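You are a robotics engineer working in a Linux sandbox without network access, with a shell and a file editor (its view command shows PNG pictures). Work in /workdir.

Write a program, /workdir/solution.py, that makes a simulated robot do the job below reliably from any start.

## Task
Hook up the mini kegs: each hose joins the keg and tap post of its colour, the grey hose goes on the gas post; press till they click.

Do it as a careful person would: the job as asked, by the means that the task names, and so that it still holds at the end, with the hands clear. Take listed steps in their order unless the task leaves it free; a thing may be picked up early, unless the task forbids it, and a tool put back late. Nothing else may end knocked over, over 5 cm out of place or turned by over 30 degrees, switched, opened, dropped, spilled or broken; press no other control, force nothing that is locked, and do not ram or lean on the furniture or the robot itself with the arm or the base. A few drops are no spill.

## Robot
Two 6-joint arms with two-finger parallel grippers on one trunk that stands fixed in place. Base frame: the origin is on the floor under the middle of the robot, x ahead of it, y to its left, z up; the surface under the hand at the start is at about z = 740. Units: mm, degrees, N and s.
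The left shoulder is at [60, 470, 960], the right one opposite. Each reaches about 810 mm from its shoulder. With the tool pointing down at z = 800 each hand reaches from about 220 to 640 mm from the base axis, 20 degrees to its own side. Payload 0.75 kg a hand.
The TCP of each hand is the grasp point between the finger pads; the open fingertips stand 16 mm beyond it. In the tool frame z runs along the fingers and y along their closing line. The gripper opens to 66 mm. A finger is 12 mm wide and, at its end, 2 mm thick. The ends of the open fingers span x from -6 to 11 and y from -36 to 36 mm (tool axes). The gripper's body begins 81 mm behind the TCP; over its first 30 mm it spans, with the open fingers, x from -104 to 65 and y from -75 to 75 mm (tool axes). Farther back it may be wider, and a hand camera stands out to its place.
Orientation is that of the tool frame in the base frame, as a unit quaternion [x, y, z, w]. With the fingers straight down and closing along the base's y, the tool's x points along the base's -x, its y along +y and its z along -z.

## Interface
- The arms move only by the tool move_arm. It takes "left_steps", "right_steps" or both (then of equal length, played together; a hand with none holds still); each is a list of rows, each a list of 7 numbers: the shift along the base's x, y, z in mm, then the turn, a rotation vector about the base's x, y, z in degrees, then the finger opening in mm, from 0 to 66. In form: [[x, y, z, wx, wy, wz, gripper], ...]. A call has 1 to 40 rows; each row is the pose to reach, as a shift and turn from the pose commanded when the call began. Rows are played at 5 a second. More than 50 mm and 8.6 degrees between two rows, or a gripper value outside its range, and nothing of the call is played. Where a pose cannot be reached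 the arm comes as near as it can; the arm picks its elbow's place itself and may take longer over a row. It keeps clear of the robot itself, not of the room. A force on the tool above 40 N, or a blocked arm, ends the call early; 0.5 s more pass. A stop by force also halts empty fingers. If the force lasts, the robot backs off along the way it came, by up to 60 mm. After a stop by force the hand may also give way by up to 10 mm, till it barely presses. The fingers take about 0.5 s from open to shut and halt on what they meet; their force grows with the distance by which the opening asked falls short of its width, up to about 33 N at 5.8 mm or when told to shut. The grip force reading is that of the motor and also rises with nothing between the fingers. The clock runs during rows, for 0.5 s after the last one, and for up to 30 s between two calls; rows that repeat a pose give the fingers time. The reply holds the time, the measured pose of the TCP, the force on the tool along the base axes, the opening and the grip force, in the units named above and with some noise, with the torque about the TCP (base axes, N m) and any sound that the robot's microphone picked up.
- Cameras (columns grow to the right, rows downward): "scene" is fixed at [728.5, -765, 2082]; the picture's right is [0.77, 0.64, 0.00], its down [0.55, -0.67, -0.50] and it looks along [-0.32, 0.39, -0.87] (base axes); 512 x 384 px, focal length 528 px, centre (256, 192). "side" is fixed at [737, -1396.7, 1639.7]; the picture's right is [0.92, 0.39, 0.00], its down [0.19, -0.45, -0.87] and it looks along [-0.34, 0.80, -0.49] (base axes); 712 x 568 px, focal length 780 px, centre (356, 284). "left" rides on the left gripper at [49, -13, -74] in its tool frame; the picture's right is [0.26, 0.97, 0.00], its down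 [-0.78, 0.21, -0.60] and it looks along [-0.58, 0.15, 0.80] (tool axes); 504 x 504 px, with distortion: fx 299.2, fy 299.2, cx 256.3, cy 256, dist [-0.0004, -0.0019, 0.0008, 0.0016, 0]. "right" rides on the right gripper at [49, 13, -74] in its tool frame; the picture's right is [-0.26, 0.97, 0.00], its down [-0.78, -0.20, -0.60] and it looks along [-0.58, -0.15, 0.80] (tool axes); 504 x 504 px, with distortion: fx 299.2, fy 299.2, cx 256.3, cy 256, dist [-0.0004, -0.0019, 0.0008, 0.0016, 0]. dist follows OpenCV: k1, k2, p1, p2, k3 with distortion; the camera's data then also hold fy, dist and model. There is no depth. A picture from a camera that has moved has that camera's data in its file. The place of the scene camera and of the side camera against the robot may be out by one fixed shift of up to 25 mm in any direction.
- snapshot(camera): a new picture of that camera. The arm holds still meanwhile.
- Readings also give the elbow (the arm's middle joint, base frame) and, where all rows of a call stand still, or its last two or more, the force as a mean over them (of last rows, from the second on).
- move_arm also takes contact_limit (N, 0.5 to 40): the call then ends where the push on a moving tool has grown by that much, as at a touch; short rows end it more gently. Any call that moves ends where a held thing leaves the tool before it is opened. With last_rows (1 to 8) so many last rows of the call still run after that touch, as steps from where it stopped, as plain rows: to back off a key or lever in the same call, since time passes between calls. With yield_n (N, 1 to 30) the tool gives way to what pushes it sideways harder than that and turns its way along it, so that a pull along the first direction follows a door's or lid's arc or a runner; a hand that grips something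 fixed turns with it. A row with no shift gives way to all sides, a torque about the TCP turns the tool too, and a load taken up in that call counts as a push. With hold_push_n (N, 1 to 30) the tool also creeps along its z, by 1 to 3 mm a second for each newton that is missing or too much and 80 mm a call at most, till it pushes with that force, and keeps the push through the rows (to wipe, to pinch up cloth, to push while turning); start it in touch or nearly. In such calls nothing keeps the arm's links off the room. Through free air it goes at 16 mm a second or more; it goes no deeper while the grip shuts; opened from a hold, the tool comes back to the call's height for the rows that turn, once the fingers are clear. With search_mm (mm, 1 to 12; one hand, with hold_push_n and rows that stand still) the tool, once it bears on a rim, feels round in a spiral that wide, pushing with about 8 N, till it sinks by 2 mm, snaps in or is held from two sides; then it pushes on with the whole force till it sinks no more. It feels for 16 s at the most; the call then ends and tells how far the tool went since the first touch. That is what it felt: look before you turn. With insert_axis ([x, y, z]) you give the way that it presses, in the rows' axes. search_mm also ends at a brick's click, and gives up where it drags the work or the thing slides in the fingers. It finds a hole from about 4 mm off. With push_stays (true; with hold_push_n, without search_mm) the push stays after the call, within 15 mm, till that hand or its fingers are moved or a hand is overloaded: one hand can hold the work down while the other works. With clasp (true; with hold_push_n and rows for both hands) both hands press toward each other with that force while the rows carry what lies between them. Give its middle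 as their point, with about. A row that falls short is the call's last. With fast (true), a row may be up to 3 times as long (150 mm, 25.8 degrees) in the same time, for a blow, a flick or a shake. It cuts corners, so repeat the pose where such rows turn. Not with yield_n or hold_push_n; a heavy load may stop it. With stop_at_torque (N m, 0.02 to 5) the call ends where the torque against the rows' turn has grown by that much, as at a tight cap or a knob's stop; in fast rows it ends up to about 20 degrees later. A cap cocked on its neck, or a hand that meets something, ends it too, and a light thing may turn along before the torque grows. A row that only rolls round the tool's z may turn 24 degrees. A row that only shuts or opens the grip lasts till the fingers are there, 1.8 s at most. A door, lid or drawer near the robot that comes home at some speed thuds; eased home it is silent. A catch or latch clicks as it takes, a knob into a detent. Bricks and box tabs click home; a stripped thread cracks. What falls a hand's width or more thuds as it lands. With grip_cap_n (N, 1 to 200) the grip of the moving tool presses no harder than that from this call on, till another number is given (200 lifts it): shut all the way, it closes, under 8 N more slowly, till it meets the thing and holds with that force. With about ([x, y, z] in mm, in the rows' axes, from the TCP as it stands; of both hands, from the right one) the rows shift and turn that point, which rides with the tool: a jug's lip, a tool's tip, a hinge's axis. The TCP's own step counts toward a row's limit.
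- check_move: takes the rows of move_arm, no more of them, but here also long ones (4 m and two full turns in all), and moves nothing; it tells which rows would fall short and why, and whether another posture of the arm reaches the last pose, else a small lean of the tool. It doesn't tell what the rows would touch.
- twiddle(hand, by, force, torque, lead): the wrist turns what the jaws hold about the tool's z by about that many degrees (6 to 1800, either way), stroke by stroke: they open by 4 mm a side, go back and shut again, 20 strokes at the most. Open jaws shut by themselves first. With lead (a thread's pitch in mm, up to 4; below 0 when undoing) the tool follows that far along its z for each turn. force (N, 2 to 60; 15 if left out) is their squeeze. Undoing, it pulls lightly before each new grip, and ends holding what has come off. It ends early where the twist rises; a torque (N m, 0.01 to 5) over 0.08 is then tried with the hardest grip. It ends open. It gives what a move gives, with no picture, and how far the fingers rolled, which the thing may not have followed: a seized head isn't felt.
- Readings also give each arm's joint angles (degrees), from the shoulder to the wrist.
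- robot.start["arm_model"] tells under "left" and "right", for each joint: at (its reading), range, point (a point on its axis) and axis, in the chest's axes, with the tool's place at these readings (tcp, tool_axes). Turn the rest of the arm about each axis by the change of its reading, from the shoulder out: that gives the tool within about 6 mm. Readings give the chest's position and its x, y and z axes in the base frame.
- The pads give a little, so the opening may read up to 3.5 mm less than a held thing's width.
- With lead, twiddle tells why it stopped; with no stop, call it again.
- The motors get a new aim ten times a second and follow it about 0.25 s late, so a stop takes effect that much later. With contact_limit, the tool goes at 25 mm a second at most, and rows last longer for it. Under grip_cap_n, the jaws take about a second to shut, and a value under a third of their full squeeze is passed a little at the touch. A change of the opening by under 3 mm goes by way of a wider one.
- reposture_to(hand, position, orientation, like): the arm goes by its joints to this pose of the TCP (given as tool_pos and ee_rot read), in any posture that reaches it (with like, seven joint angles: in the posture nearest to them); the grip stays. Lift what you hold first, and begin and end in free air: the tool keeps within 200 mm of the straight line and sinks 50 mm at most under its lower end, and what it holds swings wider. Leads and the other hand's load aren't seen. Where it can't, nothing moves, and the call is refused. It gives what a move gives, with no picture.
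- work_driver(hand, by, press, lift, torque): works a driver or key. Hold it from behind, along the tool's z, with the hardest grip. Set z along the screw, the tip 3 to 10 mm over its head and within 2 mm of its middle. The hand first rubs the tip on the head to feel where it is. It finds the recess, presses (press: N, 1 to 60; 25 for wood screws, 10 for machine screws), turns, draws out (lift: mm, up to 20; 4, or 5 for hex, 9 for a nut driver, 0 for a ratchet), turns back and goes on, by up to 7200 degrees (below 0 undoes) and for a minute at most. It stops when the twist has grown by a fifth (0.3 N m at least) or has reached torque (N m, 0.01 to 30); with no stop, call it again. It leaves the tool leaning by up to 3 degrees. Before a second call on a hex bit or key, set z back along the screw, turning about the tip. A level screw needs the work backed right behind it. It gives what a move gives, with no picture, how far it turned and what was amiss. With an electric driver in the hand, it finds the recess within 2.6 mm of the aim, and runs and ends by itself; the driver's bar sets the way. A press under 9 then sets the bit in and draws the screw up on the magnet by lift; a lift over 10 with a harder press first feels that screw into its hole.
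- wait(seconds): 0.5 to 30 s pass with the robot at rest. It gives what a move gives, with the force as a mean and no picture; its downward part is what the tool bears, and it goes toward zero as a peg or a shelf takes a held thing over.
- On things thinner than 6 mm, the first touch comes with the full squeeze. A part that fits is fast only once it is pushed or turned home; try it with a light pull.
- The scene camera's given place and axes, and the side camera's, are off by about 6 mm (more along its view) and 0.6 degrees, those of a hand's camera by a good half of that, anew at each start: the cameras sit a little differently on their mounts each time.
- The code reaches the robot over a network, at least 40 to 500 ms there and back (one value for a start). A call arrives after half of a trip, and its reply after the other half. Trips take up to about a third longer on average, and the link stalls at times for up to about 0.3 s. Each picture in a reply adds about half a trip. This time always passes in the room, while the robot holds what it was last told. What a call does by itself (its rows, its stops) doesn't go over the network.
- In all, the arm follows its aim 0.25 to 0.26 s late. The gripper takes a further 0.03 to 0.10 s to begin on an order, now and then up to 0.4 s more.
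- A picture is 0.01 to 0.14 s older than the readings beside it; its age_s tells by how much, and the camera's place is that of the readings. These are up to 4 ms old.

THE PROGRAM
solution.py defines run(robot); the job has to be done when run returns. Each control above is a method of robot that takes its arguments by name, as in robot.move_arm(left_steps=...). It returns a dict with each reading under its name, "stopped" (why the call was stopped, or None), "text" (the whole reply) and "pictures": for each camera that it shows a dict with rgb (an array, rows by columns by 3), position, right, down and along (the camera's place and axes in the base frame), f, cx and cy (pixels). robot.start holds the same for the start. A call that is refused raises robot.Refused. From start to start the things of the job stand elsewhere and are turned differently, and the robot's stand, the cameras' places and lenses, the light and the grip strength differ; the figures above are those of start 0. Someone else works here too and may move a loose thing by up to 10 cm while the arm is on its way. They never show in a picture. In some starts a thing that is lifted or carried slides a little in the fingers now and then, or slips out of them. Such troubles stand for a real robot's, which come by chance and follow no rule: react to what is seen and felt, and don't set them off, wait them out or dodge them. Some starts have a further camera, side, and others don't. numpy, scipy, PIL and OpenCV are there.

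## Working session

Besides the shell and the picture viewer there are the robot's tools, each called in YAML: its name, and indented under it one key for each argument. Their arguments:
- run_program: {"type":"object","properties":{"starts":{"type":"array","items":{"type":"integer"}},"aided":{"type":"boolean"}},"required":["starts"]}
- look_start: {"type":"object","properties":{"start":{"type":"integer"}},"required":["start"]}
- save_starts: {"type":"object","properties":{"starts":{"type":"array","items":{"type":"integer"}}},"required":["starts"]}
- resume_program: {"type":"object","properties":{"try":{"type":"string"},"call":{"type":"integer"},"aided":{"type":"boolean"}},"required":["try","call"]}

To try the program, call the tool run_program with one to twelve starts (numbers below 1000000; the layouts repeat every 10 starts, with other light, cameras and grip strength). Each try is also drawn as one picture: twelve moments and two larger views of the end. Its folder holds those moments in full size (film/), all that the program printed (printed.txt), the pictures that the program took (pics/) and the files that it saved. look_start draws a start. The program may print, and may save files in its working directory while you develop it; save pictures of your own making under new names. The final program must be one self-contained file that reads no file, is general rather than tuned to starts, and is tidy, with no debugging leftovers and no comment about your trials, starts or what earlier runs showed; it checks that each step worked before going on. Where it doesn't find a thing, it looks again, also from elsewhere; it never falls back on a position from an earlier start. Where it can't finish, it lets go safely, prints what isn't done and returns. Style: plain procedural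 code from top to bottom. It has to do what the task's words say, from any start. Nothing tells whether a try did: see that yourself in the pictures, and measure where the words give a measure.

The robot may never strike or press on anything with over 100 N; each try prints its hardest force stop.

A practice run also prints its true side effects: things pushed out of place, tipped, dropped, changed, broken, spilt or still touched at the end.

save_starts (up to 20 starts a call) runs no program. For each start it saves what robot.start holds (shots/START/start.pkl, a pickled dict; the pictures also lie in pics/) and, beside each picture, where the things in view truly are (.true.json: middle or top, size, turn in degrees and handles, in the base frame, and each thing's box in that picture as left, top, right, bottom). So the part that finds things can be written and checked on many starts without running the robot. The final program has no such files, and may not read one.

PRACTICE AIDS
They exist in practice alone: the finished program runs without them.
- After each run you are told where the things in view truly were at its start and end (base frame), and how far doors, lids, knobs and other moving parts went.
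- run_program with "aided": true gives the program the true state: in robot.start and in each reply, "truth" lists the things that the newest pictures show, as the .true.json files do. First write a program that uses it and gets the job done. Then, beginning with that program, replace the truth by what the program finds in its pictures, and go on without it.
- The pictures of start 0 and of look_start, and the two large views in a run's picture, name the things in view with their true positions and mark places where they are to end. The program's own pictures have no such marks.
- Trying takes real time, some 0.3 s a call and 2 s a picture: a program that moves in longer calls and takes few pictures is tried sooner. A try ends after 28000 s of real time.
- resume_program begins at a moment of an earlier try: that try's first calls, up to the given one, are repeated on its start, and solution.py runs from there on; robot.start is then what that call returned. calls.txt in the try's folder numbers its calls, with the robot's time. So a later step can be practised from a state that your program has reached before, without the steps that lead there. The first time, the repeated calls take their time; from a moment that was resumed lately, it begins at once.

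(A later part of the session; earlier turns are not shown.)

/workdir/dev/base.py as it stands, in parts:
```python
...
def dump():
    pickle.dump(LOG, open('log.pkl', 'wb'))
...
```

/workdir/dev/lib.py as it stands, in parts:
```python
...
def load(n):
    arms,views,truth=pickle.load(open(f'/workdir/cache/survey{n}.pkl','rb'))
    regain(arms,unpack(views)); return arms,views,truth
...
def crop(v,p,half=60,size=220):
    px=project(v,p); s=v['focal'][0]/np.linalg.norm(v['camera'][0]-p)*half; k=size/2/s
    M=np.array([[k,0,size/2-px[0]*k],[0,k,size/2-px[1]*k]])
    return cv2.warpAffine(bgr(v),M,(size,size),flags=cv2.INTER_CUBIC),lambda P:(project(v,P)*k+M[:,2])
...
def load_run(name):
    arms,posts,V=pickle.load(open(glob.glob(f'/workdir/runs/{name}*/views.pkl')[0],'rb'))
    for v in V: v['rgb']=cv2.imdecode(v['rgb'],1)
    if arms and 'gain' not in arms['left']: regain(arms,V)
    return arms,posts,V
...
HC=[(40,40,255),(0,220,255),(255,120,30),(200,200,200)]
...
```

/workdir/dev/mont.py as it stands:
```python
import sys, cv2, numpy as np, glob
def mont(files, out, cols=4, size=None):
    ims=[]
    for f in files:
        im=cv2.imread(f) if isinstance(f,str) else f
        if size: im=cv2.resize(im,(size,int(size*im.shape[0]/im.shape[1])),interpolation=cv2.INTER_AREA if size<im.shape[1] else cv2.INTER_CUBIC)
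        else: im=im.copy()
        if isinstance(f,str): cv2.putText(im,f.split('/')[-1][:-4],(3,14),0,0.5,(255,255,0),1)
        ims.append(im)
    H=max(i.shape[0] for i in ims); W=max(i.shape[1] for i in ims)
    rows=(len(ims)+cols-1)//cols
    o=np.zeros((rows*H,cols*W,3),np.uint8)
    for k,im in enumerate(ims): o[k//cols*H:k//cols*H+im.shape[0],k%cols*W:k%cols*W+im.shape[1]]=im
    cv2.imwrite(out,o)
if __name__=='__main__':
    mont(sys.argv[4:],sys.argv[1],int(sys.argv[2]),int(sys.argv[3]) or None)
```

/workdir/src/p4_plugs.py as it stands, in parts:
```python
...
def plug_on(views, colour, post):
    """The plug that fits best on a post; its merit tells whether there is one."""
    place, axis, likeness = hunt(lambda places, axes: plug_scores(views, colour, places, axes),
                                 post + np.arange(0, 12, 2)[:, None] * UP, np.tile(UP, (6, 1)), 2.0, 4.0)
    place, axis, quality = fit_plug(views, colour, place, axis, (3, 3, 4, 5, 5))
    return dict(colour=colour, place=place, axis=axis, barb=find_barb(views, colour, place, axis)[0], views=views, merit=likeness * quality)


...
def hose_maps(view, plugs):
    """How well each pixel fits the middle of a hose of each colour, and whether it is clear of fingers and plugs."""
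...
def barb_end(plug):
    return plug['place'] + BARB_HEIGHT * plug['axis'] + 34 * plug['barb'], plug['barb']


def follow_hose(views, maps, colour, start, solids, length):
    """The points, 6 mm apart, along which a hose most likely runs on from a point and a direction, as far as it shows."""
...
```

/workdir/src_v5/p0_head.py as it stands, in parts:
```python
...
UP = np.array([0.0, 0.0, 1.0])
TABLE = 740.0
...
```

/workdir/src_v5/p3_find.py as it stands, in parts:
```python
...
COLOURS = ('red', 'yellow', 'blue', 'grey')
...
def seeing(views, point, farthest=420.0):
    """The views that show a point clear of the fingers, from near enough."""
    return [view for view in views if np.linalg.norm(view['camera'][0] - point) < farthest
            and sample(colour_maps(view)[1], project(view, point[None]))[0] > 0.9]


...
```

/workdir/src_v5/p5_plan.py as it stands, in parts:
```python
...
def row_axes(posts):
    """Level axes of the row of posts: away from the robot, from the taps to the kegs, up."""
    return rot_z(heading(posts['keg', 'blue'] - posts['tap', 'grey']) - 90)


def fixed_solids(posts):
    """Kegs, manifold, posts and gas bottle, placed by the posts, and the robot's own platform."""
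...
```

```bash
cd /workdir && grep -h '!' runs/047*152/dbg.txt | cut -c1-200; echo; grep -h '!' runs/047*160/dbg.txt | cut -c1-200; ls runs/047*160 | head -30 | tr '\n' ' '; head -20 runs/047*152/calls.txt | cut -c1-150
```

```text
 311     ! ['right'] row 1 (right hand): the held thing left the tool None  [ 462.  -250.4  829.8] 0.0
 728     ! ['right'] row 1 (right hand): the held thing left the tool None  [ 311.9 -270.8  833. ] 0.1
 818     ! ['right'] row 2 (right hand):  40 N  None  [456.5 -91.9 822. ] 3.4
 866     ! ['right'] row 4 (right hand): the arm was blocked None  [ 449.7 -116.6  841.2] 28.4
 872     ! ['right'] row 2 (right hand):  46 N  None  [ 413.5 -144.6  840.4] 28.4
1082     ! ['right'] row 2 (right hand):  42 N  None  [ 366.9 -168.5  778.1] 46.3
1141     ! ['right'] row 2 (right hand):  44 N  None  [ 361.  -204.   775.5] 48.1

 665     ! ['left'] row 24 (left hand): the arm was blocked pop  [386.2  82.1 943. ] 30.0
 877     ! ['right'] row 2 (right hand):  40 N  None  [442.2  55.4 959.5] 4.3
 960     ! ['right'] row 3 (right hand): the arm was blocked None  [ 371.6 -162.8  782.4] 28.4
1646     ! ['right'] row 21 (right hand): the arm was blocked thud  [ 385.5 -168.3  983.8] 4.7
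1717     ! ['right'] row 7 (right hand):  40 N  None  [ 360.5 -164.5  937.9] 66.0
1721     ! ['right'] row 8 (right hand):  40 N  None  [ 355.4 -187.4  913.1] 66.1
1724     ! ['right'] row 5 (right hand):  40 N  None  [ 350.7 -168.2  924.8] 66.1
1727     ! ['right'] row 3 (right hand):  46 N  None  [ 343.3 -178.9  937.2] 66.1
1730     ! ['right'] row 4 (right hand):  40 N  None  [ 337.9 -168.1  921.7] 66.1
1734     ! ['right'] row 4 (right hand):  40 N  None  [ 330.9 -159.2  915.8] 66.1
1755     ! ['right'] None pop  [ 343.3 -167.6  925.2] 66.1
1761     ! ['right'] row 6 (right hand):  40 N  None  [ 344.  -181.2  894.5] 66.1
1771     ! ['right'] row 5 (right hand):  40 N  None  [319.2 -91.4 902.5] 65.7
1778     ! ['right'] row 20 (right hand): the arm was blocked None  [ 360.4 -101.6  921.6] 65.7
1781     ! ['right'] row 7 (right hand):  40 N  None  [ 315.6 -107.1  914.5] 65.7
1785     ! ['right'] row 6 (right hand):  40 N  None  [ 322.1 -105.7  922.1] 65.7
1788     ! ['right'] row 5 (right hand):  40 N  None  [ 332.  -103.3  929.8] 65.7
1792     ! ['right'] row 5 (right hand): the arm was blocked None  [ 340.3 -100.   948.4] 65.7
1795     ! ['right'] row 5 (right hand): the arm was blocked None  [335.  -94.8 953.8] 65.7
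1799     ! ['right'] row 5 (right hand):  40 N  None  [345.5 -98.3 945.7] 65.7
1804     ! ['right'] row 13 (right hand): the arm was blocked None  [283.3 -47.5 978.5] 65.7
1828     ! ['right'] row 6 (right hand):  52 N  None  [ 335.8 -105.5  943.9] 65.7
1831     ! ['left', 'right'] row 4 (right hand):  52 N  None  [ 350.2  405.8 1031. ] 65.6 [ 367.3 -105.8  937.4] 65.7
1833     ! ['left', 'right'] row 3 (right hand):  52 N  None  [ 360.   372.5 1022.6] 65.6 [ 369.1 -114.1  913.5] 65.7
1835     ! ['left', 'right'] row 4 (right hand):  40 N  None  [329.7 321.9 982.8] 65.6 [ 358.3 -122.5  908.2] 65.7
1838     ! ['left', 'right'] row 5 (right hand):  40 N  None  [336.3 394.7 992.2] 65.6 [ 359.5 -120.   903.2] 65.7
1840     ! ['left', 'right'] row 7 (right hand): the arm was blocked pop  [372.  407.2 993.5] 65.6 [ 385.1 -111.2  961.3] 65.7
1951     ! ['right'] row 10 (right hand):  106 N  None  [ 393.2 -187.3  869.8] 26.2
1958     ! ['right'] row 7 (right hand):  92 N  None  [ 417.7 -168.   886.4] 26.1
1965     ! ['right'] row 17 (right hand):  109 N  None  [ 357.9 -167.3  906.8] 26.1
1969     ! ['right'] row 4 (right hand):  50 N  None  [ 384.  -170.3  936.2] 26.1
1978     ! ['right'] row 3 (right hand):  42 N  None  [ 380.9 -171.3  803.6] 26.2
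1982     ! ['right'] row 3 (right hand):  40 N  None  [ 385.8 -159.5  804.3] 26.1
2038     ! ['right'] row 15 (right hand): the arm was blocked None  [ 348.7 -115.8  968. ] 45.0
2066     ! ['right'] row 13 (right hand): the arm was blocked None  [ 336.7 -175.3  811.7] 29.0
2070     ! ['right'] row 5 (right hand): the arm was blocked None  [ 327.8 -188.   853.2] 29.0
2074     ! ['right'] row 5 (right hand): the arm was blocked None  [ 327.9 -161.1  865.6] 29.0
2079     ! ['right'] row 5 (right hand): the arm was blocked None  [ 324.8 -160.4  895.5] 29.0
2080     ! ['right'] row 3 (right hand):  66 N  None  [ 323.5 -159.9  900.9] 29.0
calls.txt dbg.txt film film.png pics printed.txt solution.py stop1646.jpg stop1716.jpg stop1720.jpg stop1724.jpg stop1727.jpg stop1730.jpg stop1733.jpg stop1755.jpg stop1761.jpg stop1770.jpg stop1777.jpg stop1781.jpg stop1785.jpg stop1788.jpg stop1791.jpg stop1795.jpg stop1798.jpg stop1803.jpg stop1828.jpg stop1831.jpg stop1833.jpg stop1835.jpg stop1837.jpg 1 3.3 s move_arm
2 3.5 s snapshot
3 3.7 s snapshot
4 7.3 s move_arm
5 7.5 s snapshot
6 7.7 s snapshot
7 11.1 s move_arm
8 11.3 s snapshot
9 11.6 s snapshot
10 16.6 s move_arm
11 16.7 s snapshot
12 17.0 s snapshot
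13 21.1 s move_arm
14 21.3 s snapshot
15 21.5 s snapshot
16 25.1 s move_arm
17 25.3 s snapshot
18 25.5 s snapshot
19 28.9 s move_arm
20 29.1 s snapshot
```

```bash
cd /workdir && grep -E "ready|JOB|PRESS|CAP|LEFT|LOST|FETCHED|!|SEARCH|FAILED" runs/047*160/dbg.txt | awk '$1<1720' | cut -c1-170
```

```text
  42 ready 32s {'kr': [486, -44, 918], 'kb': [488, 217, 918], 'ky': [486, 87, 919], 'tr': [483, -175, 824], 'tb': [481, -245, 823], 'ty': [480, -315, 823], 'tg': [479, -3
 147 JOB 2.5s STAND tap grey right (26, 0, 30, 0) 5.1 gre[ 336 -366  764] t10 b-35 m0.22 
 179   LEFT gre[ 350 -463  765] t1 b1 m0.00
 205 JOB 3.3s SEAT tap blue right (27, 15, 330, 12) 1.6 blu[ 386 -461  761] t1 b90 m0.56 
 242   PRESS ok b150 4/10N<5,t0> 3/14N<5,t0> 2/18N<4,t0> -2/19N<-1,t0>* -2/1N<-1,t0> [ 0.7 -0.5] n8
 262 JOB 1.6s SEAT keg blue left (27, 15, 15, 0) 0.3 blu[380 128 761] t1 b13 m0.52 
 295   PRESS ON b-120 10/6N<11,t1> 5/10N<5,t1> 5/10N<5,t1> 4/14N<5,t1> 4/16N<4,t2> 3/20N<4,t2> 3/-0N<4,t2> [-2.7  0.9] n8
 319   CAP True 4 -4/15N<3,t3>(1,2) -5/18N<3,t4>(1,3) -5/23N<3,t5>(1,3) -6/22N<3,t6>(2,4) -6/24N<2,t7>(-0,4) -6/24N<2,t5>(3,3) -7/28N<2,t6>(3,3) -7/30N<2,t6>(2,4) -7/30N<
 370 JOB 1.4s SEAT tap red right (26, 0, 0, 0) 0.1 red[ 293 -311  765] t21 b65 m0.56 
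 404   PRESS MISS b135 11/3N<-17,t93> 9/15N<-17,t92> 9/11N<-17,t92> 9/15N<-17,t92> 9/17N<-17,t92> 9/23N<-17,t92> 11/1N<-17,t94> [ 1.1 -0.6] n8
 421   PRESS ON b135 12/11N<-18,t96> 10/19N<-18,t96> 10/14N<-18,t96> 9/17N<-18,t96> 9/20N<-18,t96> 6/18N<-18,t96> 5/0N<-18,t96> [-3.6  3.2] n8
 473   CAP False 7 -0/16N<-18,t96>(-1,1) -1/19N<-18,t96>(-1,1) -2/25N<-18,t96>(-0,2) -2/27N<-18,t96>(0,2) -2/23N<-18,t96>(3,4) -3/29N<-18,t96>(-1,1) -3/28N<-18,t96>(-0,0)
 504   CAP True 3 -0/12N<-19,t96>(0,0) -1/17N<-19,t96>(0,-1) -1/20N<-19,t96>(0,-1) -1/21N<-19,t96>(1,-1) -2/21N<-19,t96>(2,0) -3/26N<-19,t96>(-0,-0) -3/27N<-19,t96>(-0,-1
 526 JOB 2.8s SEAT keg red left (26, 45, 45, 0) 3.6 red[308 245 766] t28 b127 m0.62 
 566   PRESS ok b-135 6/12N<6,t4> 4/15N<5,t4> 3/19N<3,t2> -1/22N<0,t2>* -1/1N<0,t2> [-2.7  1.5] n8
 580 JOB 1.8s FETCH keg yellow left (array([294.6,  28.2, 756.8]), np.float64(971.7825041532503), array([351. ,  64.7, 824.2])) 15.8 yel[257 222 755] t95 b-70 m0.65 
 627  FETCHED ('keg', 'yellow') left 15.8 hidden None at [294.6  28.2 756.8] lean 0 top 972 [351.   64.7 824.2] [ -14.9   64.3 -107. ]
 639 JOB 1.1s SEAT keg yellow left (7, -70, 180, 0) 6.9 yel[322 110 755] t94 b143 m0.62 
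 665     ! ['left'] row 24 (left hand): the arm was blocked pop  [386.2  82.1 943. ] 30.0
 666   travel FAILED [465.8  85.5 982.7] [374.5  91.5 938.8]
 686   PRESS ON b-154 11/4N<13,t1> 4/7N<6,t1> 4/8N<6,t1> 2/12N<4,t3> 1/19N<4,t4> -3/18N<4,t3> -8/-3N<4,t1> [-0.9  1.1] n8
 697   travel FAILED [ 479.2   93.3 1026.2] [ 451.2   75.6 1055.3]
 720   CAP False 3 0/11N<7,t11>(3,1) -0/16N<6,t11>(3,2) -0/23N<6,t12>(3,2) -0/23N<6,t12>(3,2) -1/24N<6,t13>(3,3) -0/22N<6,t13>(2,2) -0/23N<6,t11>(1,2) -1/27N<5,t12>(0,2) 
 771   CAP True 5 -3/7N<6,t6>(1,-0) -3/14N<6,t7>(2,1) -3/19N<6,t7>(2,1) -4/19N<6,t7>(3,1) -4/20N<5,t9>(2,2) -4/20N<5,t8>(2,1) -4/21N<5,t7>(2,1) -5/25N<4,t9>(0,2) -5/20N<4
 848 SEARCHED
 877     ! ['right'] row 2 (right hand):  40 N  None  [442.2  55.4 959.5] 4.3
 883  FETCHED ('tap', 'yellow') right 30.0 hidden 535.0 at [436.8  74.1 962.6] lean 40 top 993 [ 409.6 -101.6  941.5] [ -56.8  -31.5 -302.5]
 918 JOB 0.7s STAND tap yellow right (7, -90, 210, 0) 18.8 yel[396 -75 760] t109 b-122 m0.40 
 960     ! ['right'] row 3 (right hand): the arm was blocked None  [ 371.6 -162.8  782.4] 28.4
 963   LEFT yel[ 354 -162  764] t91 b86 m0.00
1021 SEARCHED
1056  FETCHED ('tap', 'yellow') right 16.2 hidden 0 at [ 392.2 -131.6  758.6] lean 20 top 864 [ 329.8 -131.6  786.4] [ 23.6  38.4 -44. ]
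1078 JOB 0.5s SEAT tap yellow right (9, -45, 180, 0) 8.2 yel[ 347 -171  758] t105 b-174 m0.39 
1116   PRESS ok b57 4/11N<5,t1> 3/15N<5,t1> 2/19N<4,t1> -2/21N<0,t0>* -2/0N<0,t0> [ 0.4 -0.3] n8
1129 JOB 1.5s FETCH tap grey right (array([ 321.2, -513. ,  784.4]), np.float64(847.9902026683177), array([ 364.3, -449.4,  775.6])) 10.0 gre[ 322 -470  754] t96 b-83 m0.
1162  FETCHED ('tap', 'grey') right 10.0 hidden None at [ 321.2 -513.   784.4] lean 15 top 848 [ 364.3 -449.4  775.6] [-15.5  26.3 -26. ]
1172 JOB 0.6s SEAT tap grey right (8, -55, 165, 0) 9.2 gre[ 331 -427  755] t92 b-38 m0.28 
1219   LEFT gre[ 349 -330  755] t90 b-168 m0.00
1230 JOB 0.3s SEAT tap grey right (7, -70, 195, 0) 10.5 gre[ 332 -321  753] t100 b-85 m0.32 
1264   PRESS ok b136 4/9N<5,t2> 3/14N<5,t2> 2/20N<4,t1> -1/17N<1,t1>* -2/-4N<0,t1> [1.5 0.7] n8
1384 SEARCHED
1421  FETCHED ('tap', 'red') right 10.0 hidden 1.0 at [352.7 -93.3 792.4] lean 20 top 847 [327.9 -80.7 775.9] [ 26.1   7.6 -26.5]
1433 JOB 0.9s FETCH tap red right (array([322.9, -98.9, 779. ]), np.float64(921.3042078410999), array([ 301. , -167.7,  797.2])) 14.0 red[404 -60 755] t96 b-128 m0.40 
1471  FETCHED ('tap', 'red') right 14.0 hidden None at [322.9 -98.9 779. ] lean 0 top 921 [ 301.  -167.7  797.2] [ 52.2  34.6 -62. ]
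1493 JOB 0.8s FETCH tap red right (array([327.9, -86.6, 798.3]), np.float64(922.3144552211267), array([ 312.6, -314.1,  797.2])) 17.5 red[405 -60 755] t96 b-71 m0.44 
1540  FETCHED ('tap', 'red') right 17.5 hidden None at [327.9 -86.6 798.3] lean 15 top 922 [ 312.6 -314.1  797.2] [ 38.6  41.  -62. ]
1565 JOB 0.5s STAND tap red right (7, -90, 195, 0) 16.5 red[ 407 -140  754] t96 b-154 m0.52 
1592   LEFT red[ 351 -110  755] t90 b160 m0.00
1607 JOB 0.2s SEAT tap red right (7, 70, 0, 0) 9.3 red[ 355 -111  755] t95 b-166 m0.46 
1646     ! ['right'] row 21 (right hand): the arm was blocked thud  [ 385.5 -168.3  983.8] 4.7
1646   travel FAILED [ 352.1 -213.1  820.9] [ 385.5 -168.3  983.8]
1646   LOST red[ 386 -183  762] t0 b-104 m0.00
1661 JOB 0.9s FETCH tap red right (array([ 371.7, -157.6,  801.7]), np.float64(871.7014134771404), array([ 323., -198.,  781.])) 19.6 red[ 393 -118  755] t95 b-123 m0.23 
1694  FETCHED ('tap', 'red') right 19.6 hidden None at [ 371.7 -157.6  801.7] lean 0 top 872 [ 323. -198.  781.] [ 29.6  24.9 -35. ]
1709 JOB 0.3s SEAT tap red right (8, -55, 195, 0) 8.3 red[ 359 -136  754] t94 b-56 m0.46 
1714   take FAILED
1717     ! ['right'] row 7 (right hand):  40 N  None  [ 360.5 -164.5  937.9] 66.0
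1718   travel FAILED [ 378.8 -218.   984.2] [ 360.8 -160.8  924.9]
```

```bash
cd /workdir && grep -E "ready|JOB|PRESS|CAP|LEFT|LOST|FETCHED|!|SEARCH|FAILED" runs/047*170/dbg.txt | cut -c1-170; grep stock runs/047*170/dbg.txt | tail -12 | cut -c1-220
```

```text
  47 ready 32s {'kr': [485, -43, 919], 'kb': [486, 218, 919], 'ky': [486, 88, 919], 'tr': [482, -174, 824], 'tb': [482, -244, 823], 'ty': [481, -314, 822], 'tg': [480, -3
 157 JOB 2.3s STAND tap grey right (26, 0, 30, 0) 5.0 gre[ 338 -365  764] t9 b-36 m0.20 
 192   LEFT gre[ 353 -462  765] t1 b1 m0.00
 202 JOB 2.1s STAND tap grey right (27, -20, 0, 0) 6.7 gre[ 356 -458  764] t15 b-13 m0.26 
 231   LEFT gre[ 348 -583  764] t0 b-13 m0.00
 252 JOB 2.4s SEAT tap blue right (26, 0, 180, 0) 0.7 blu[ 406 -559  760] t0 b117 m0.51 
 276   take FAILED
 329 JOB 1.6s SEAT tap blue right (26, 0, 210, 0) 3.2 blu[ 409 -559  760] t0 b120 m0.48 
 362   PRESS MISS b178 16/14N<18,t2> 15/19N<18,t4> [ 5.4 -2.1] n3
 380   PRESS ON b178 12/10N<15,t6> 6/17N<8,t8> 6/12N<8,t8> 4/16N<7,t11> 4/21N<6,t12> 3/21N<6,t13> 4/4N<6,t10> [-0.6 -1.5] n8
 385   travel FAILED [ 485.9 -241.3  929.1] [ 466.1 -193.4  946.6]
 410   CAP False 6 -4/10N<6,t9>(2,-0) -4/17N<6,t9>(2,-0) -4/20N<6,t8>(3,-0) -4/21N<5,t6>(5,-0) -5/20N<4,t5>(4,2) -6/23N<4,t6>(4,1) -6/22N<4,t5>(5,0) -7/21N<2,t6>(4,2) -7/
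 439   CAP True 3 -2/11N<1,t3>(1,0) -2/17N<1,t4>(2,1)* -2/1N<1,t3>(2,1) r [1.6 0.8]|
 514 SEARCHED
1201  FETCHED ('tap', 'yellow') right 17.6 hidden 235.0 at [288.5  45.4 892.4] lean 40 top 1102 [ 355.6 -140.8  856.9] [  -2.8    8.4 -161.5]
1253 SEARCHED
1423 JOB 3.2s SEAT keg blue left (27, 30, 0, 0) 0.4 blu[372 -14 761] t1 b21 m0.54 
1477   PRESS ok b-105 4/12N<5,t2> 3/15N<4,t2> 1/18N<4,t2> -5/18N<0,t2>* -5/0N<0,t2> [ 0.7 -1.4] n8
1493 JOB 3.5s SEAT keg yellow left (27, 15, 180, 12) 1.0 yel[303 210 764] t4 b-114 m0.61 
1543   PRESS ON b150 10/8N<10,t1> 7/7N<6,t1> 5/11N<5,t1> 5/10N<5,t2> 4/17N<4,t3> 4/20N<4,t4> 4/-5N<4,t4> [-2.1  0.9] n8
1565   CAP True 5 -2/9N<4,t3>(2,-1) -2/15N<4,t3>(2,-1) -6/16N<0,t2>(2,-1)* -4/-4N<0,t2>(2,-1) l [ 2.2 -0.5]|
1584 JOB 2.9s SEAT tap red right (8, -55, 180, 0) 9.0 red[ 290 -277  764] t51 b67 m0.64 
1621   LEFT red[ 333 -233  758] t91 b102 m0.00
1656 JOB 3.2s SEAT keg red left (27, 30, 165, 0) 2.3 red[320 248 763] t0 b101 m0.61 
1698   PRESS ok b150 7/10N<6,t3> 6/8N<4,t1> 5/18N<4,t0> 1/15N<0,t3>* 1/2N<0,t3> [-1.5  1.8] n8
1789 SEARCHED
1858  FETCHED ('tap', 'yellow') right 14.5 hidden 0 at [ 338.  -211.6  777.9] lean 0 top 935 [ 367.5 -283.4  802.6] [-16.7 -48.9 -71. ]
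1995 SEARCHED
2072 JOB 0.7s SEAT tap red right (26, 45, 0, 0) 4.5 red[ 394 -315  776] t89 b-29 m0.27 
2095   take FAILED
1493  stock 2.1s [258, 259, 260] red[318 247 761] t0 b144 m0.60; yel[303 210 764] t4 b-114 m0.61 | all 5
1584  stock 1.1s [266, 267, 268] red[ 290 -277  764] t51 b67 m0.64; yel[ 276 -321  754] t93 b-176 m0.46; gre[ 429 -280  759] t67 b-80 m0.27 | all 4
1634  stock 1.7s [272, 273, 274] red[ 336 -246  761] t74 b108 m0.54; yel[ 361 -270  753] t96 b-76 m0.36; gre[ 428 -277  760] t72 b-97 m0.21 | all 4
1656  stock 1.1s [275, 276, 277] red[320 248 763] t0 b101 m0.61 | all 4
1722  stock 1.2s [281, 282, 283] red[ 339 -253  760] t113 b118 m0.69; yel[ 364 -274  753] t96 b162 m0.40; gre[ 427 -277  758] t88 b-60 m0.15 | all 3
1738  stock 0.7s [284, 285, 286] red[ 340 -253  758] t116 b118 m0.58; yel[ 364 -274  753] t95 b-69 m0.42 | all 2
1789  stock 3.3s [304, 305, 306] red[ 340 -253  759] t114 b119 m0.50; yel[ 364 -274  754] t94 b144 m0.56; gre[ 429 -280  760] t72 b-81 m0.20 | all 3
1811  stock 1.2s [307, 308, 309] red[ 340 -254  759] t114 b118 m0.66 | all 1
1995  stock 5.6s [340, 341, 342] yel[ 374 -316  754] t94 b-36 m0.31 | all 1
2014  stock 1.7s [343, 344, 345] red[ 395 -315  777] t94 b29 m0.32; yel[ 372 -314  756] t99 b-29 m0.17; gre[ 504 -460  756] t103 b142 m0.15 | all 3
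2032  stock 0.7s [346, 347, 348] gre[ 418 -349  759] t78 b-70 m0.17 | all 3
2051  stock 0.9s [349, 350, 351] red[ 394 -315  776] t89 b-29 m0.27; yel[ 373 -315  752] t94 b-35 m0.15 | all 2
```

```bash
cd /workdir && cat dev/lib.py | head -70; cat dev/t44.py; cat dev/t51.py
```

```text
import pickle, sys, glob, time
sys.path.insert(0,'/workdir/dev')
for _f in sorted(glob.glob('/workdir/src/p*.py')): exec(compile(open(_f).read(),_f,'exec'))
from mont import mont
np.set_printoptions(precision=1,suppress=True,linewidth=200)
def unpack(views):
    for v in views: v['rgb']=cv2.imdecode(v['rgb'],1)
    return views
def regain(arms,V):
    for h in HANDS: arms[h]['gain']=colour_gain([v for v in V[:20] if v['hand']==h]); arms[h]['sounds']=[]
    for v in V: v['gain']=arms[v['hand']]['gain']
def load(n):
    arms,views,truth=pickle.load(open(f'/workdir/cache/survey{n}.pkl','rb'))
    regain(arms,unpack(views)); return arms,views,truth
def true_plugs(truth):
    out=[]
    for t in truth:
        if 'plug' in t['name']:
            b=towards(t['yaw']-90); out.append((t['name'].split()[0],np.array(t['centre'])-4.5*b,t['yaw']-90,t['tilt']))
    return out
def bgr(v): return np.ascontiguousarray(v['rgb'][...,::-1])
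def crop(v,p,half=60,size=220):
    px=project(v,p); s=v['focal'][0]/np.linalg.norm(v['camera'][0]-p)*half; k=size/2/s
    M=np.array([[k,0,size/2-px[0]*k],[0,k,size/2-px[1]*k]])
    return cv2.warpAffine(bgr(v),M,(size,size),flags=cv2.INTER_CUBIC),lambda P:(project(v,P)*k+M[:,2])
def draw_plug(im,f,pl,col=(0,255,0)):
    for part in (COLLAR,CAP):
        cv2.polylines(im,[cv2.convexHull((f(rims(pl['place'],pl['axis'],part))*8).astype(np.int32))],True,col,1,cv2.LINE_AA,3)
    if pl.get('barb') is not None:
        b=pl['place']+32*pl['axis']; cv2.polylines(im,[(f(np.array([b+12*pl['barb'],b+35*pl['barb']]))*8).astype(np.int32)],False,(255,0,255),1,cv2.LINE_AA,3)
def load_run(name):
    arms,posts,V=pickle.load(open(glob.glob(f'/workdir/runs/{name}*/views.pkl')[0],'rb'))
    for v in V: v['rgb']=cv2.imdecode(v['rgb'],1)
    if arms and 'gain' not in arms['left']: regain(arms,V)
    return arms,posts,V
def mark(v,plugs):
    im=bgr(v).copy()
    for p in plugs:
        if project(v,middle(p)).min()>0: draw_plug(im,lambda P:project(v,P),p)
    cv2.putText(im,str(v.get('n','')),(5,20),0,.7,(255,255,0),2)
    return im
HC=[(40,40,255),(0,220,255),(255,120,30),(200,200,200)]
def cloud(P,C,spot,half=110,k=1.5,plugs=()):
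    n=int(2*half*k); top=np.zeros((n,n,3),np.uint8)+30; side=np.zeros((int(150*k),n,3),np.uint8)+50
    for i in np.argsort(P[:,2]):
        p=P[i]-spot; cv2.circle(top,(int(n/2-p[1]*k),int(n/2-p[0]*k)),2,tuple(c*(.45+.55*min(1,(P[i,2]-TABLE)/70)) for c in HC[C[i]]),-1)
        cv2.circle(side,(int(n/2-p[1]*k),int(side.shape[0]-(P[i,2]-TABLE)*k-3)),2,HC[C[i]],-1)
    for pl in plugs:
        draw_plug(top,lambda Q:n/2-(Q-spot)[...,1::-1]*k,pl); draw_plug(side,lambda Q:np.stack([n/2-(Q-spot)[...,1]*k,side.shape[0]-3-(Q[...,2]-TABLE)*k],-1),pl)
    return np.vstack([top,side])
exec(open('/workdir/dev/lib.py').read())
for a in sys.argv[1:]:
    run, ns = a.split(':'); ns=[int(x) for x in ns.split(',')]
    arms,posts,V=load_run(run); fixed=fixed_solids(posts)
    for n in ns:
        views=V[n:n+3]
        y=np.mean([v['camera'][0][1] for v in views])
        plugs=find_plugs(views,dict(red=1,yellow=1,blue=1,grey=1),fixed,(y-170,y+170))
        maps=[hose_maps(v,plugs) for v in views]
        for p in plugs:
            h=follow_hose(views,maps,p,fixed,240)
            for o in plugs:
                if o is p: continue
                off=h-o['place']; g=np.linalg.norm(off[:,:2],axis=1); k=np.argmin(g)
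                if g[k]<16: print(run,n,p['colour'],'in',o['colour'],'k',k,len(h),'gap %.1f'%g[k],'z',off[max(k-3,0):k+4,2])
import cv2,glob,sys,numpy as np
fs=sorted(glob.glob(f'/workdir/runs/{sys.argv[1]}*/a?.jpg'))
ims=[cv2.resize(cv2.imread(f)[0:200,250:450],(300,300),interpolation=cv2.INTER_CUBIC) for f in fs]
ims+=[ims[0]*0]*(-len(ims)%5)
cv2.imwrite('/workdir/v/a.png',np.vstack([np.hstack(ims[i:i+5]) for i in range(0,len(ims),5)]))
```

```bash
cd /workdir && sed -n 1,40p runs/047*170/dbg.txt | cut -c1-260
```

```text
  47  stock 3.5s [17, 18, 19] red[319 247 762] t0 b146 m0.48; red[ 315 -315  761] t2 b69 m0.48; yel[304 210 764] t2 b-114 m0.55; yel[ 297 -350  762] t2 b-58 m0.49; blu[376 181 762] t0 b28 m0.56; blu[ 371 -379  763] t8 b69 m0.45; gre[ 339 -365  764] t12 b-37 m0
  47 ready 32s {'kr': [485, -43, 919], 'kb': [486, 218, 919], 'ky': [486, 88, 919], 'tr': [482, -174, 824], 'tb': [482, -244, 823], 'ty': [481, -314, 822], 'tg': [480, -384, 822]}
  92  stock 3.2s [20, 21, 22] red[319 247 762] t1 b146 m0.56; yel[304 211 764] t2 b-116 m0.55; blu[375 181 762] t0 b28 m0.49 | all 7
  92   hoses red n41 lead53 w115 c98; yel n33 lead18 w25 c158;
 119  stock 3.8s [23, 24, 25] red[ 315 -315  762] t2 b70 m0.55; yel[ 297 -350  762] t2 b-58 m0.44; blu[ 371 -379  763] t8 b69 m0.42; gre[ 339 -365  765] t11 b-38 m0.23 | all 7
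 119   hoses red n41 lead10 w22 c174; yel n41 lead72 w145 c91; gre n29 lead-25 w-20 c171;
 139  stock 3.8s [26, 27, 28] red[ 314 -315  761] t2 b69 m0.55; yel[ 297 -350  762] t2 b-58 m0.47; blu[ 371 -379  762] t8 b69 m0.46; gre[ 338 -365  764] t9 b-36 m0.20 | all 7
 139   hoses blu n41 lead5 w15 c113; gre n32 lead-27 w-18 c135;
 157  stock 2.3s [29, 30, 31] red[319 247 762] t0 b146 m0.61; yel[304 211 763] t3 b-115 m0.61; blu[376 181 763] t1 b28 m0.52 | all 7
 157   hoses blu n41 lead-55 w-110 c208;
 157 JOB 2.3s STAND tap grey right (26, 0, 30, 0) 5.0 gre[ 338 -365  764] t9 b-36 m0.20 
 171   refit #32 [-1.4  0.1  0.6] q0.58
 177   grip 22.9
 178   hand #33 open22.9 pad[-1.4  0.3 23. ] lean-7 roll0.9 q0.48 0.88
 182   hand #34 open22.9 pad[-1.3  0.3 22.9] lean-7 roll0.7 q0.90 0.89
 187   settle off [-3.4 -0.6 -2.8] (3, 1.5)
 192   LEFT gre[ 353 -462  765] t1 b1 m0.00
 202  stock 2.6s [35, 36, 37] red[ 313 -312  763] t9 b68 m0.46; yel[ 294 -347  763] t15 b-56 m0.53; blu[ 392 -462  763] t13 b92 m0.42; gre[ 356 -458  764] t15 b-13 m0.26 | all 7
 202   hoses blu n41 lead2 w1 c57; gre n36 lead-30 w-19 c54;
 202 JOB 2.1s STAND tap grey right (27, -20, 0, 0) 6.7 gre[ 356 -458  764] t15 b-13 m0.26 
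 211   refit #38 [-0.2  1.   0.5] q0.85
 217   grip 23.3
 218   hand #39 open23.3 pad[-2.1 -0.3 26.3] lean-19 roll0.3 q0.91 0.97
 223   hand #40 open23.3 pad[-1.9 -0.5 26.4] lean-19 roll0.6 q0.97 1.00
 231   LEFT gre[ 348 -583  764] t0 b-13 m0.00
 252  stock 1.2s [41, 42, 43] blu[ 406 -559  760] t0 b117 m0.51; gre[ 339 -579  765] t22 b46 m0.38 | all 7
 252   hoses blu n41 lead1 w-11 c49; gre n41 lead-39 w-32 c26;
 252 JOB 2.4s SEAT tap blue right (26, 0, 180, 0) 0.7 blu[ 406 -559  760] t0 b117 m0.51 
 262   refit #44 [0.1 0.3 0.5] q0.73
 272   grip 26.5
 276   take FAILED
 296  stock 1.1s [45, 46, 47] blu[ 409 -559  760] t0 b120 m0.49; gre[ 315 -545  753] t96 b14 m0.41 | all 7
 296   hoses blu n41 lead-1 w-14 c141;
 311  stock 1.8s [48, 49, 50] blu[ 409 -559  760] t1 b120 m0.46; gre[ 315 -545  753] t96 b12 m0.47 | all 7
 311   hoses gre n41 lead-28 w-29 c39;
 329  stock 1.0s [51, 52, 53] blu[ 409 -559  760] t0 b120 m0.48; gre[ 315 -544  753] t96 b12 m0.45 | all 7
 329   hoses blu n41 lead-1 w-14 c143;
 329 JOB 1.6s SEAT tap blue right (26, 0, 210, 0) 3.2 blu[ 409 -559  760] t0 b120 m0.48 
 336   refit #54 [0.4 0.3 0.5] q0.68
 342   grip 24.6
```

```bash
cd /workdir && cat > dev/t52.py <<'E'
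exec(open('/workdir/dev/lib.py').read())
arms,posts,V=load_run('047_start170')
sp=np.array([325,-350,760.])
ims=[crop(V[n],sp,100,400)[0] for n in (23,24,25)]+[crop(V[n],np.array([350,-400,760.]),150,400)[0] for n in (35,36,37)]
cv2.imwrite('/workdir/v/a.png',np.vstack([np.hstack(ims[:3]),np.hstack(ims[3:])]))
E
python dev/t52.py
```

```text
(no output)
```

View /workdir/v/a.png

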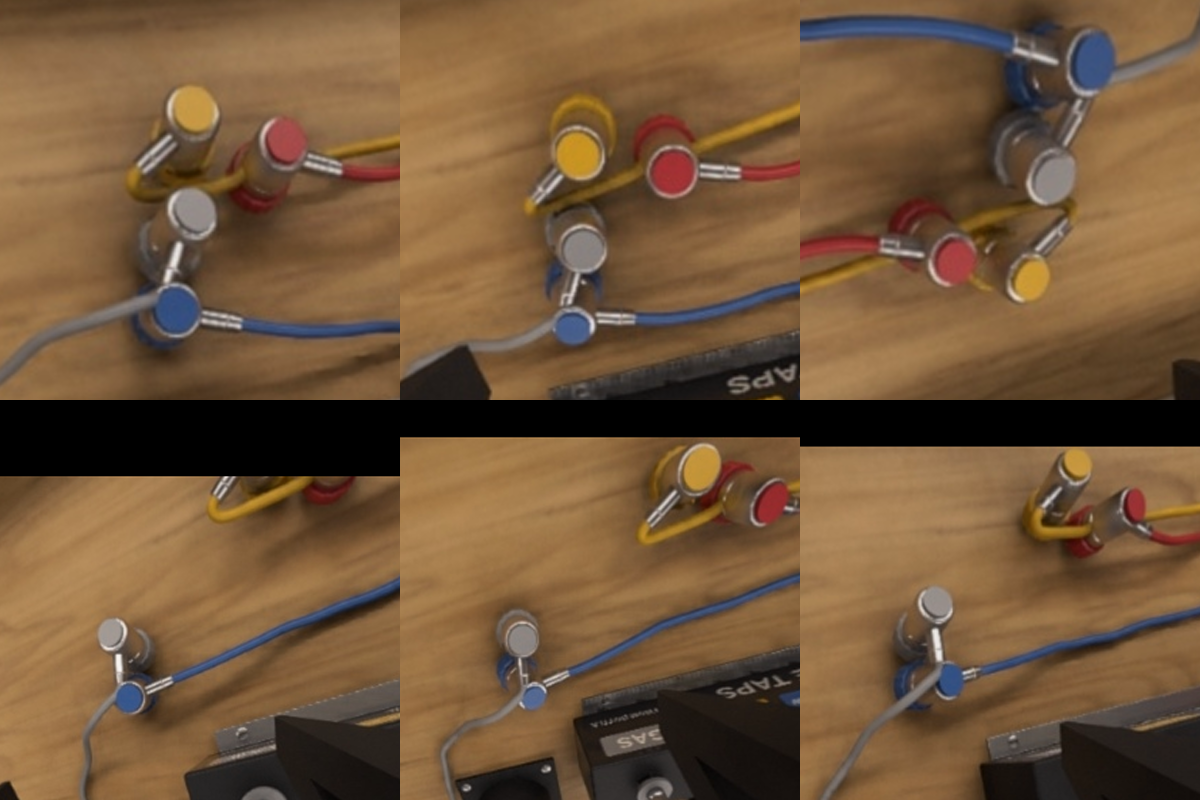

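```bash
cd /workdir && cat > dev/t53.py <<'E'
exec(open('/workdir/dev/lib.py').read())
out=[]
for run in sys.argv[1:]:
    arms,posts,V=load_run(run); fixed=fixed_solids(posts); views=V[-12:]
    seated={k:plug_on(seeing(views,p+22*UP),k[1],p) for k,p in posts.items()}
    maps=[hose_maps(v,list(seated.values())) for v in views]
    hoses={}
    for k,p in seated.items():
        hoses[k]=follow_hose(views,maps,k[1],barb_end(p),fixed,330)
    out.append((run,posts,{k:{x:p[x] for x in ('colour','place','axis','barb')} for k,p in seated.items()},hoses))
    print(run,{k[0][0]+k[1][0]:len(h) for k,h in hoses.items()})
pickle.dump(out,open('/workdir/cache/hang.pkl','wb'))
E
time python dev/t53.py 047_start151 047_start152 047_start153 047_start154 045_start146 043_start138 043_start137 043_start139
```

```text
047_start151 {'kr': 56, 'kb': 56, 'ky': 53, 'tr': 56, 'tb': 56, 'ty': 56, 'tg': 15}
047_start152 {'kr': 56, 'kb': 54, 'ky': 56, 'tr': 56, 'tb': 56, 'ty': 56, 'tg': 5}
047_start153 {'kr': 56, 'kb': 42, 'ky': 56, 'tr': 56, 'tb': 1, 'ty': 56, 'tg': 56}
047_start154 {'kr': 55, 'kb': 37, 'ky': 56, 'tr': 56, 'tb': 33, 'ty': 56, 'tg': 56}
045_start146 {'kr': 56, 'kb': 52, 'ky': 56, 'tr': 56, 'tb': 56, 'ty': 56, 'tg': 48}
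043_start138 {'kr': 56, 'kb': 43, 'ky': 56, 'tr': 56, 'tb': 35, 'ty': 56, 'tg': 56}
043_start137 {'kr': 56, 'kb': 13, 'ky': 56, 'tr': 56, 'tb': 56, 'ty': 56, 'tg': 56}
043_start139 {'kr': 56, 'kb': 56, 'ky': 56, 'tr': 56, 'tb': 19, 'ty': 1, 'tg': 56}
real	0m53.594s
user	0m52.638s
sys	0m0.852s
```

```bash
cd /workdir && cat > dev/t54.py <<'E'
exec(open('/workdir/dev/lib.py').read())
D=pickle.load(open('/workdir/cache/hang.pkl','rb'))
def hang(a,b,front,c):
    t=np.linspace(0,1,25)[:,None]
    for size in range(20,400,10):
        ends=[barb_end(p)[0] for p in (a,b)]
        lead=[e+size*(p['barb']+c[0]*front-c[1]*UP) for e,p in zip(ends,(a,b))]
        pts=(1-t)**3*ends[0]+3*t*(1-t)*((1-t)*lead[0]+t*lead[1])+t**3*ends[1]
        pts[:,2]=np.maximum(pts[:,2],TABLE+3)
        if np.linalg.norm(np.diff(pts,axis=0),axis=1).sum()>c[2]: break
    return pts
def err(c):
    E=[]
    for run,posts,S,H in D:
        for col in ('red','yellow','blue'):
            P=hang(S['tap',col],S['keg',col],-row_axes(posts)[:,0],c); P=np.concatenate([np.linspace(a,b,5) for a,b in zip(P,P[1:])])
            T=np.concatenate([H['tap',col],H['keg',col]]); T=T[T[:,2]>TABLE+25]
            E+=list(np.linalg.norm(T[:,None]-P,axis=2).min(1))
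    return np.percentile(E,[50,80,90,95])
for c in [(0,1,595),(.3,1,595),(.3,1.5,595),(0,1.5,595),(0,2,595),(.3,2,595),(.6,2,595),(0,1.5,560),(0,.7,595),(.3,.7,595)]: print(c,err(c))
ims=[]
for run,posts,S,H in D:
    top=np.zeros((230,450,3),np.uint8)+30; side=np.zeros((130,450,3),np.uint8)+55
    ft=lambda P:np.stack([175-P[:,1]/2,(580-P[:,0])/2+20],1).astype(np.int32); fs=lambda P:np.stack([175-P[:,1]/2,125-(P[:,2]-TABLE)/2],1).astype(np.int32)
    for k,h in H.items():
        for im,f in ((top,ft),(side,fs)): cv2.polylines(im,[f(h)],False,HC[COLOURS.index(k[1])],2); cv2.circle(im,tuple(f(posts[k][None])[0].tolist()),5,HC[COLOURS.index(k[1])],-1)
    for col in ('red','yellow','blue'):
        P=hang(S['tap',col],S['keg',col],-row_axes(posts)[:,0],(0,1.5,595))
        for im,f in ((top,ft),(side,fs)):
            for p in f(P): cv2.circle(im,tuple(p.tolist()),1,HC[COLOURS.index(col)],-1)
    ims.append(np.vstack([top,side]))
cv2.imwrite('/workdir/v/a.png',np.vstack([np.hstack(ims[:3]),np.hstack(ims[3:6])]))
E
python dev/t54.py
```

```text
(0, 1, 595) [ 41.7  77.9  99.1 132.8]
(0.3, 1, 595) [ 39.6  73.   94.2 123.4]
(0.3, 1.5, 595) [ 41.8  76.8  93.9 123.4]
(0, 1.5, 595) [ 49.   83.9 101.1 132.1]
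(0, 2, 595) [ 54.8  89.4 105.6 132.2]
(0.3, 2, 595) [ 46.2  81.9  94.4 124.7]
(0.6, 2, 595) [ 43.7  77.9  92.4 119.1]
(0, 1.5, 560) [ 44.4  80.  102.5 131.2]
(0, 0.7, 595) [ 40.7  75.4 100.2 131.3]
(0.3, 0.7, 595) [ 45.4  73.4  97.8 124.1]
```

View /workdir/v/a.png

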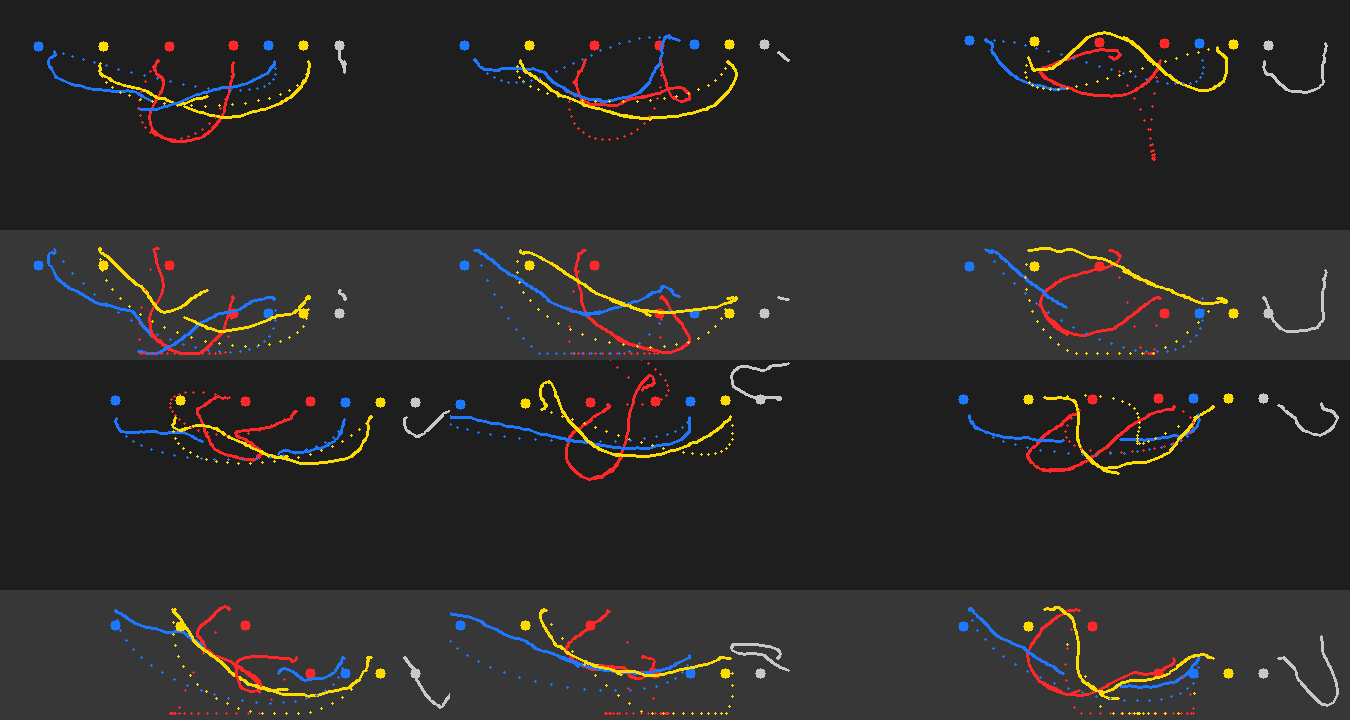

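```bash
cd /workdir && awk '$1>=439 && $1<=900' runs/047*170/dbg.txt | grep -E "stock|SEARCH" | cut -c1-230 | sed 's/stock [0-9.]*s//' | head -24; cat src/p2_calib.py | sed -n '/^def survey/,/^def /p' ; grep -n "^def \|^[A-Z_]* =" src/p2_calib.py src/p3_find.py | cut -c1-150
```

```text
 460   [64, 65, 66] red[319 247 762] t0 b144 m0.61; yel[303 210 764] t4 b-114 m0.64 | all 5
 514   [84, 85, 86] red[319 247 762] t0 b144 m0.51; red[ 316 -312  763] t12 b68 m0.48; yel[303 209 765] t3 b-114 m0.54; yel[ 296 -347  763] t3 b-61 m0.47; blu[372 -14 763] t0 b20 m0.52; gre[ 430 -282  761] t78 b-78 m0.15
 514 SEARCHED
 532   [87, 88] blu[372 -14 763] t1 b21 m0.57 | all 6
 554   [89, 90, 91] red[ 315 -312  763] t11 b71 m0.44; yel[ 299 -361  772] t49 b-9 m0.28; gre[ 427 -277  758] t88 b-61 m0.14 | all 6
 569   [92, 93, 94] red[ 316 -312  764] t12 b70 m0.55; yel[ 295 -347  762] t4 b-61 m0.48; gre[ 425 -277  763] t72 b-74 m0.46 | all 6
 585   [95, 96, 97] red[ 316 -312  763] t12 b71 m0.44; yel[ 297 -354  763] t20 b-38 m0.16 | all 5
 600   [98, 99, 100] red[ 316 -312  764] t12 b70 m0.54; yel[ 295 -347  762] t4 b-61 m0.48; gre[ 429 -281  762] t62 b-89 m0.40 | all 6
 617   [101, 102, 103] red[ 315 -312  763] t11 b71 m0.43; yel[ 299 -352  764] t20 b-38 m0.15 | all 5
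 633   [104, 105, 106] red[ 316 -312  764] t12 b70 m0.53; yel[ 295 -347  762] t4 b-61 m0.47; gre[ 427 -278  762] t70 b-76 m0.24 | all 6
 650   [107, 108, 109] red[ 315 -313  763] t11 b71 m0.42; yel[ 302 -349  769] t21 b177 m0.17; gre[ 427 -278  753] t102 b46 m0.15 | all 6
 666   [110, 111, 112] red[ 316 -312  763] t12 b70 m0.53; yel[ 295 -347  762] t4 b-61 m0.46; gre[ 423 -279  768] t67 b-72 m0.22 | all 6
 683   [113, 114, 115] red[ 315 -312  763] t11 b70 m0.44; yel[ 300 -351  766] t20 b-45 m0.16 | all 5
 698   [116, 117, 118] red[ 316 -312  764] t12 b70 m0.52; yel[ 295 -347  763] t4 b-61 m0.47; gre[ 429 -281  763] t60 b-96 m0.41 | all 6
 715   [119, 120, 121] red[ 315 -312  763] t11 b71 m0.44; yel[ 298 -352  766] t19 b-44 m0.16 | all 5
 731   [122, 123, 124] red[ 316 -312  764] t12 b69 m0.53; yel[ 295 -347  762] t4 b-61 m0.48; gre[ 428 -281  764] t66 b-82 m0.35 | all 6
 747   [125, 126, 127] red[ 315 -312  763] t11 b71 m0.44; yel[ 298 -353  765] t19 b-44 m0.15 | all 5
 763   [128, 129, 130] red[ 316 -312  763] t12 b70 m0.53; yel[ 295 -347  762] t4 b-61 m0.47; gre[ 423 -282  766] t74 b-71 m0.27 | all 6
 780   [131, 132, 133] red[ 315 -312  763] t11 b70 m0.44; yel[ 297 -351  767] t16 b-52 m0.17 | all 5
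 795   [134, 135, 136] red[ 316 -312  764] t12 b69 m0.51; yel[ 296 -347  763] t3 b-62 m0.46; gre[ 429 -281  762] t60 b-91 m0.41 | all 6
 812   [137, 138, 139] red[ 316 -312  763] t11 b71 m0.44; yel[ 299 -351  766] t18 b-45 m0.17 | all 5
 828   [140, 141, 142] red[ 316 -312  763] t12 b70 m0.54; yel[ 295 -347  763] t3 b-62 m0.47; gre[ 426 -281  762] t71 b-72 m0.35 | all 6
 846   [143, 144, 145] red[ 315 -312  763] t11 b71 m0.45; yel[ 297 -352  767] t19 b-43 m0.15 | all 5
 862   [146, 147, 148] red[ 316 -312  764] t12 b70 m0.52; yel[ 295 -347  762] t4 b-61 m0.48; gre[ 429 -280  762] t61 b-91 m0.39 | all 6
def survey(robot, arms):
    """Pictures of the whole table by both hands, which keep out of step so as to stay apart."""
    views = []
    for k in range(len(SURVEY)):
        spots = dict(left=SURVEY[k], right=SURVEY[(k + 4) % len(SURVEY)])
        play(robot, arms, {hand: by_joints(arm, [joints_for(arm, mirrored(arm, *spots[hand]))]) for hand, arm in arms.items()})
        views += [look(robot, arm) for arm in arms.values()]
    return views

src/p2_calib.py:5:SURVEY = [(330, 20, 1000, 0, 0), (320, 130, 950, -25, -10), (300, 280, 950, 5, -15), (330, 430, 990, 20, -10),
src/p2_calib.py:8:WOOD = np.array([170.0, 131.0, 86.0])
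src/p2_calib.py:11:def look(robot, arm):
src/p2_calib.py:23:def camera_pose(arm, view, error):
src/p2_calib.py:29:def place_view(arm, view):
src/p2_calib.py:34:def project(view, points, camera=None):
src/p2_calib.py:41:def rays(view, pixels, camera=None):
src/p2_calib.py:46:def on_level(view, pixels, height, camera=None):
src/p2_calib.py:52:def sample(image, pixels):
src/p2_calib.py:60:def level_grid(x_range, y_range, height, step):
src/p2_calib.py:65:def grain_features(view):
src/p2_calib.py:83:def match_grain(first, second):
src/p2_calib.py:106:def robust_fit(residuals, guess, spread, scales, begin=None, step=1e-2):
src/p2_calib.py:118:def finger_corners(side, opening, length):
src/p2_calib.py:126:def finger_lines(arm, view, error):
src/p2_calib.py:135:def fit_mount(arm, views):
src/p2_calib.py:155:def colour_gain(views):
src/p2_calib.py:162:def calibrate(arms, views):
src/p2_calib.py:189:def mirrored(arm, x, y, z, azimuth, lean):
src/p2_calib.py:194:def survey(robot, arms):
src/p3_find.py:4:COLOURS = ('red', 'yellow', 'blue', 'grey')
src/p3_find.py:8:BARB_HEIGHT = 32.0
src/p3_find.py:9:PAD = np.array([3.0, 0.0, 10.0])  # where the fingers bear best, in the tool frame
src/p3_find.py:12:def colour_maps(view):
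src/p3_find.py:34:def disc(width):
src/p3_find.py:38:def annulus(inner, outer, step):
src/p3_find.py:45:def level_colours(views, grid):
src/p3_find.py:58:def round_spots(layers, inner, outer, step):
src/p3_find.py:64:def across(axis):
src/p3_find.py:70:def rims(place, axis, part, margin=0.0):
src/p3_find.py:78:def outline_edges(view, colour, place, axis, part, hiders, reach):
src/p3_find.py:106:def fit_outlines(views, colour, place, axis, parts, hiders, spread, reach=4.0):
src/p3_find.py:135:def seeing(views, point, farthest=420.0):
src/p3_find.py:141:def fit_post(views, colour, place, spread=(6, 6, 6), reach=4.0, covers=()):
src/p3_find.py:147:def find_posts(views):
```

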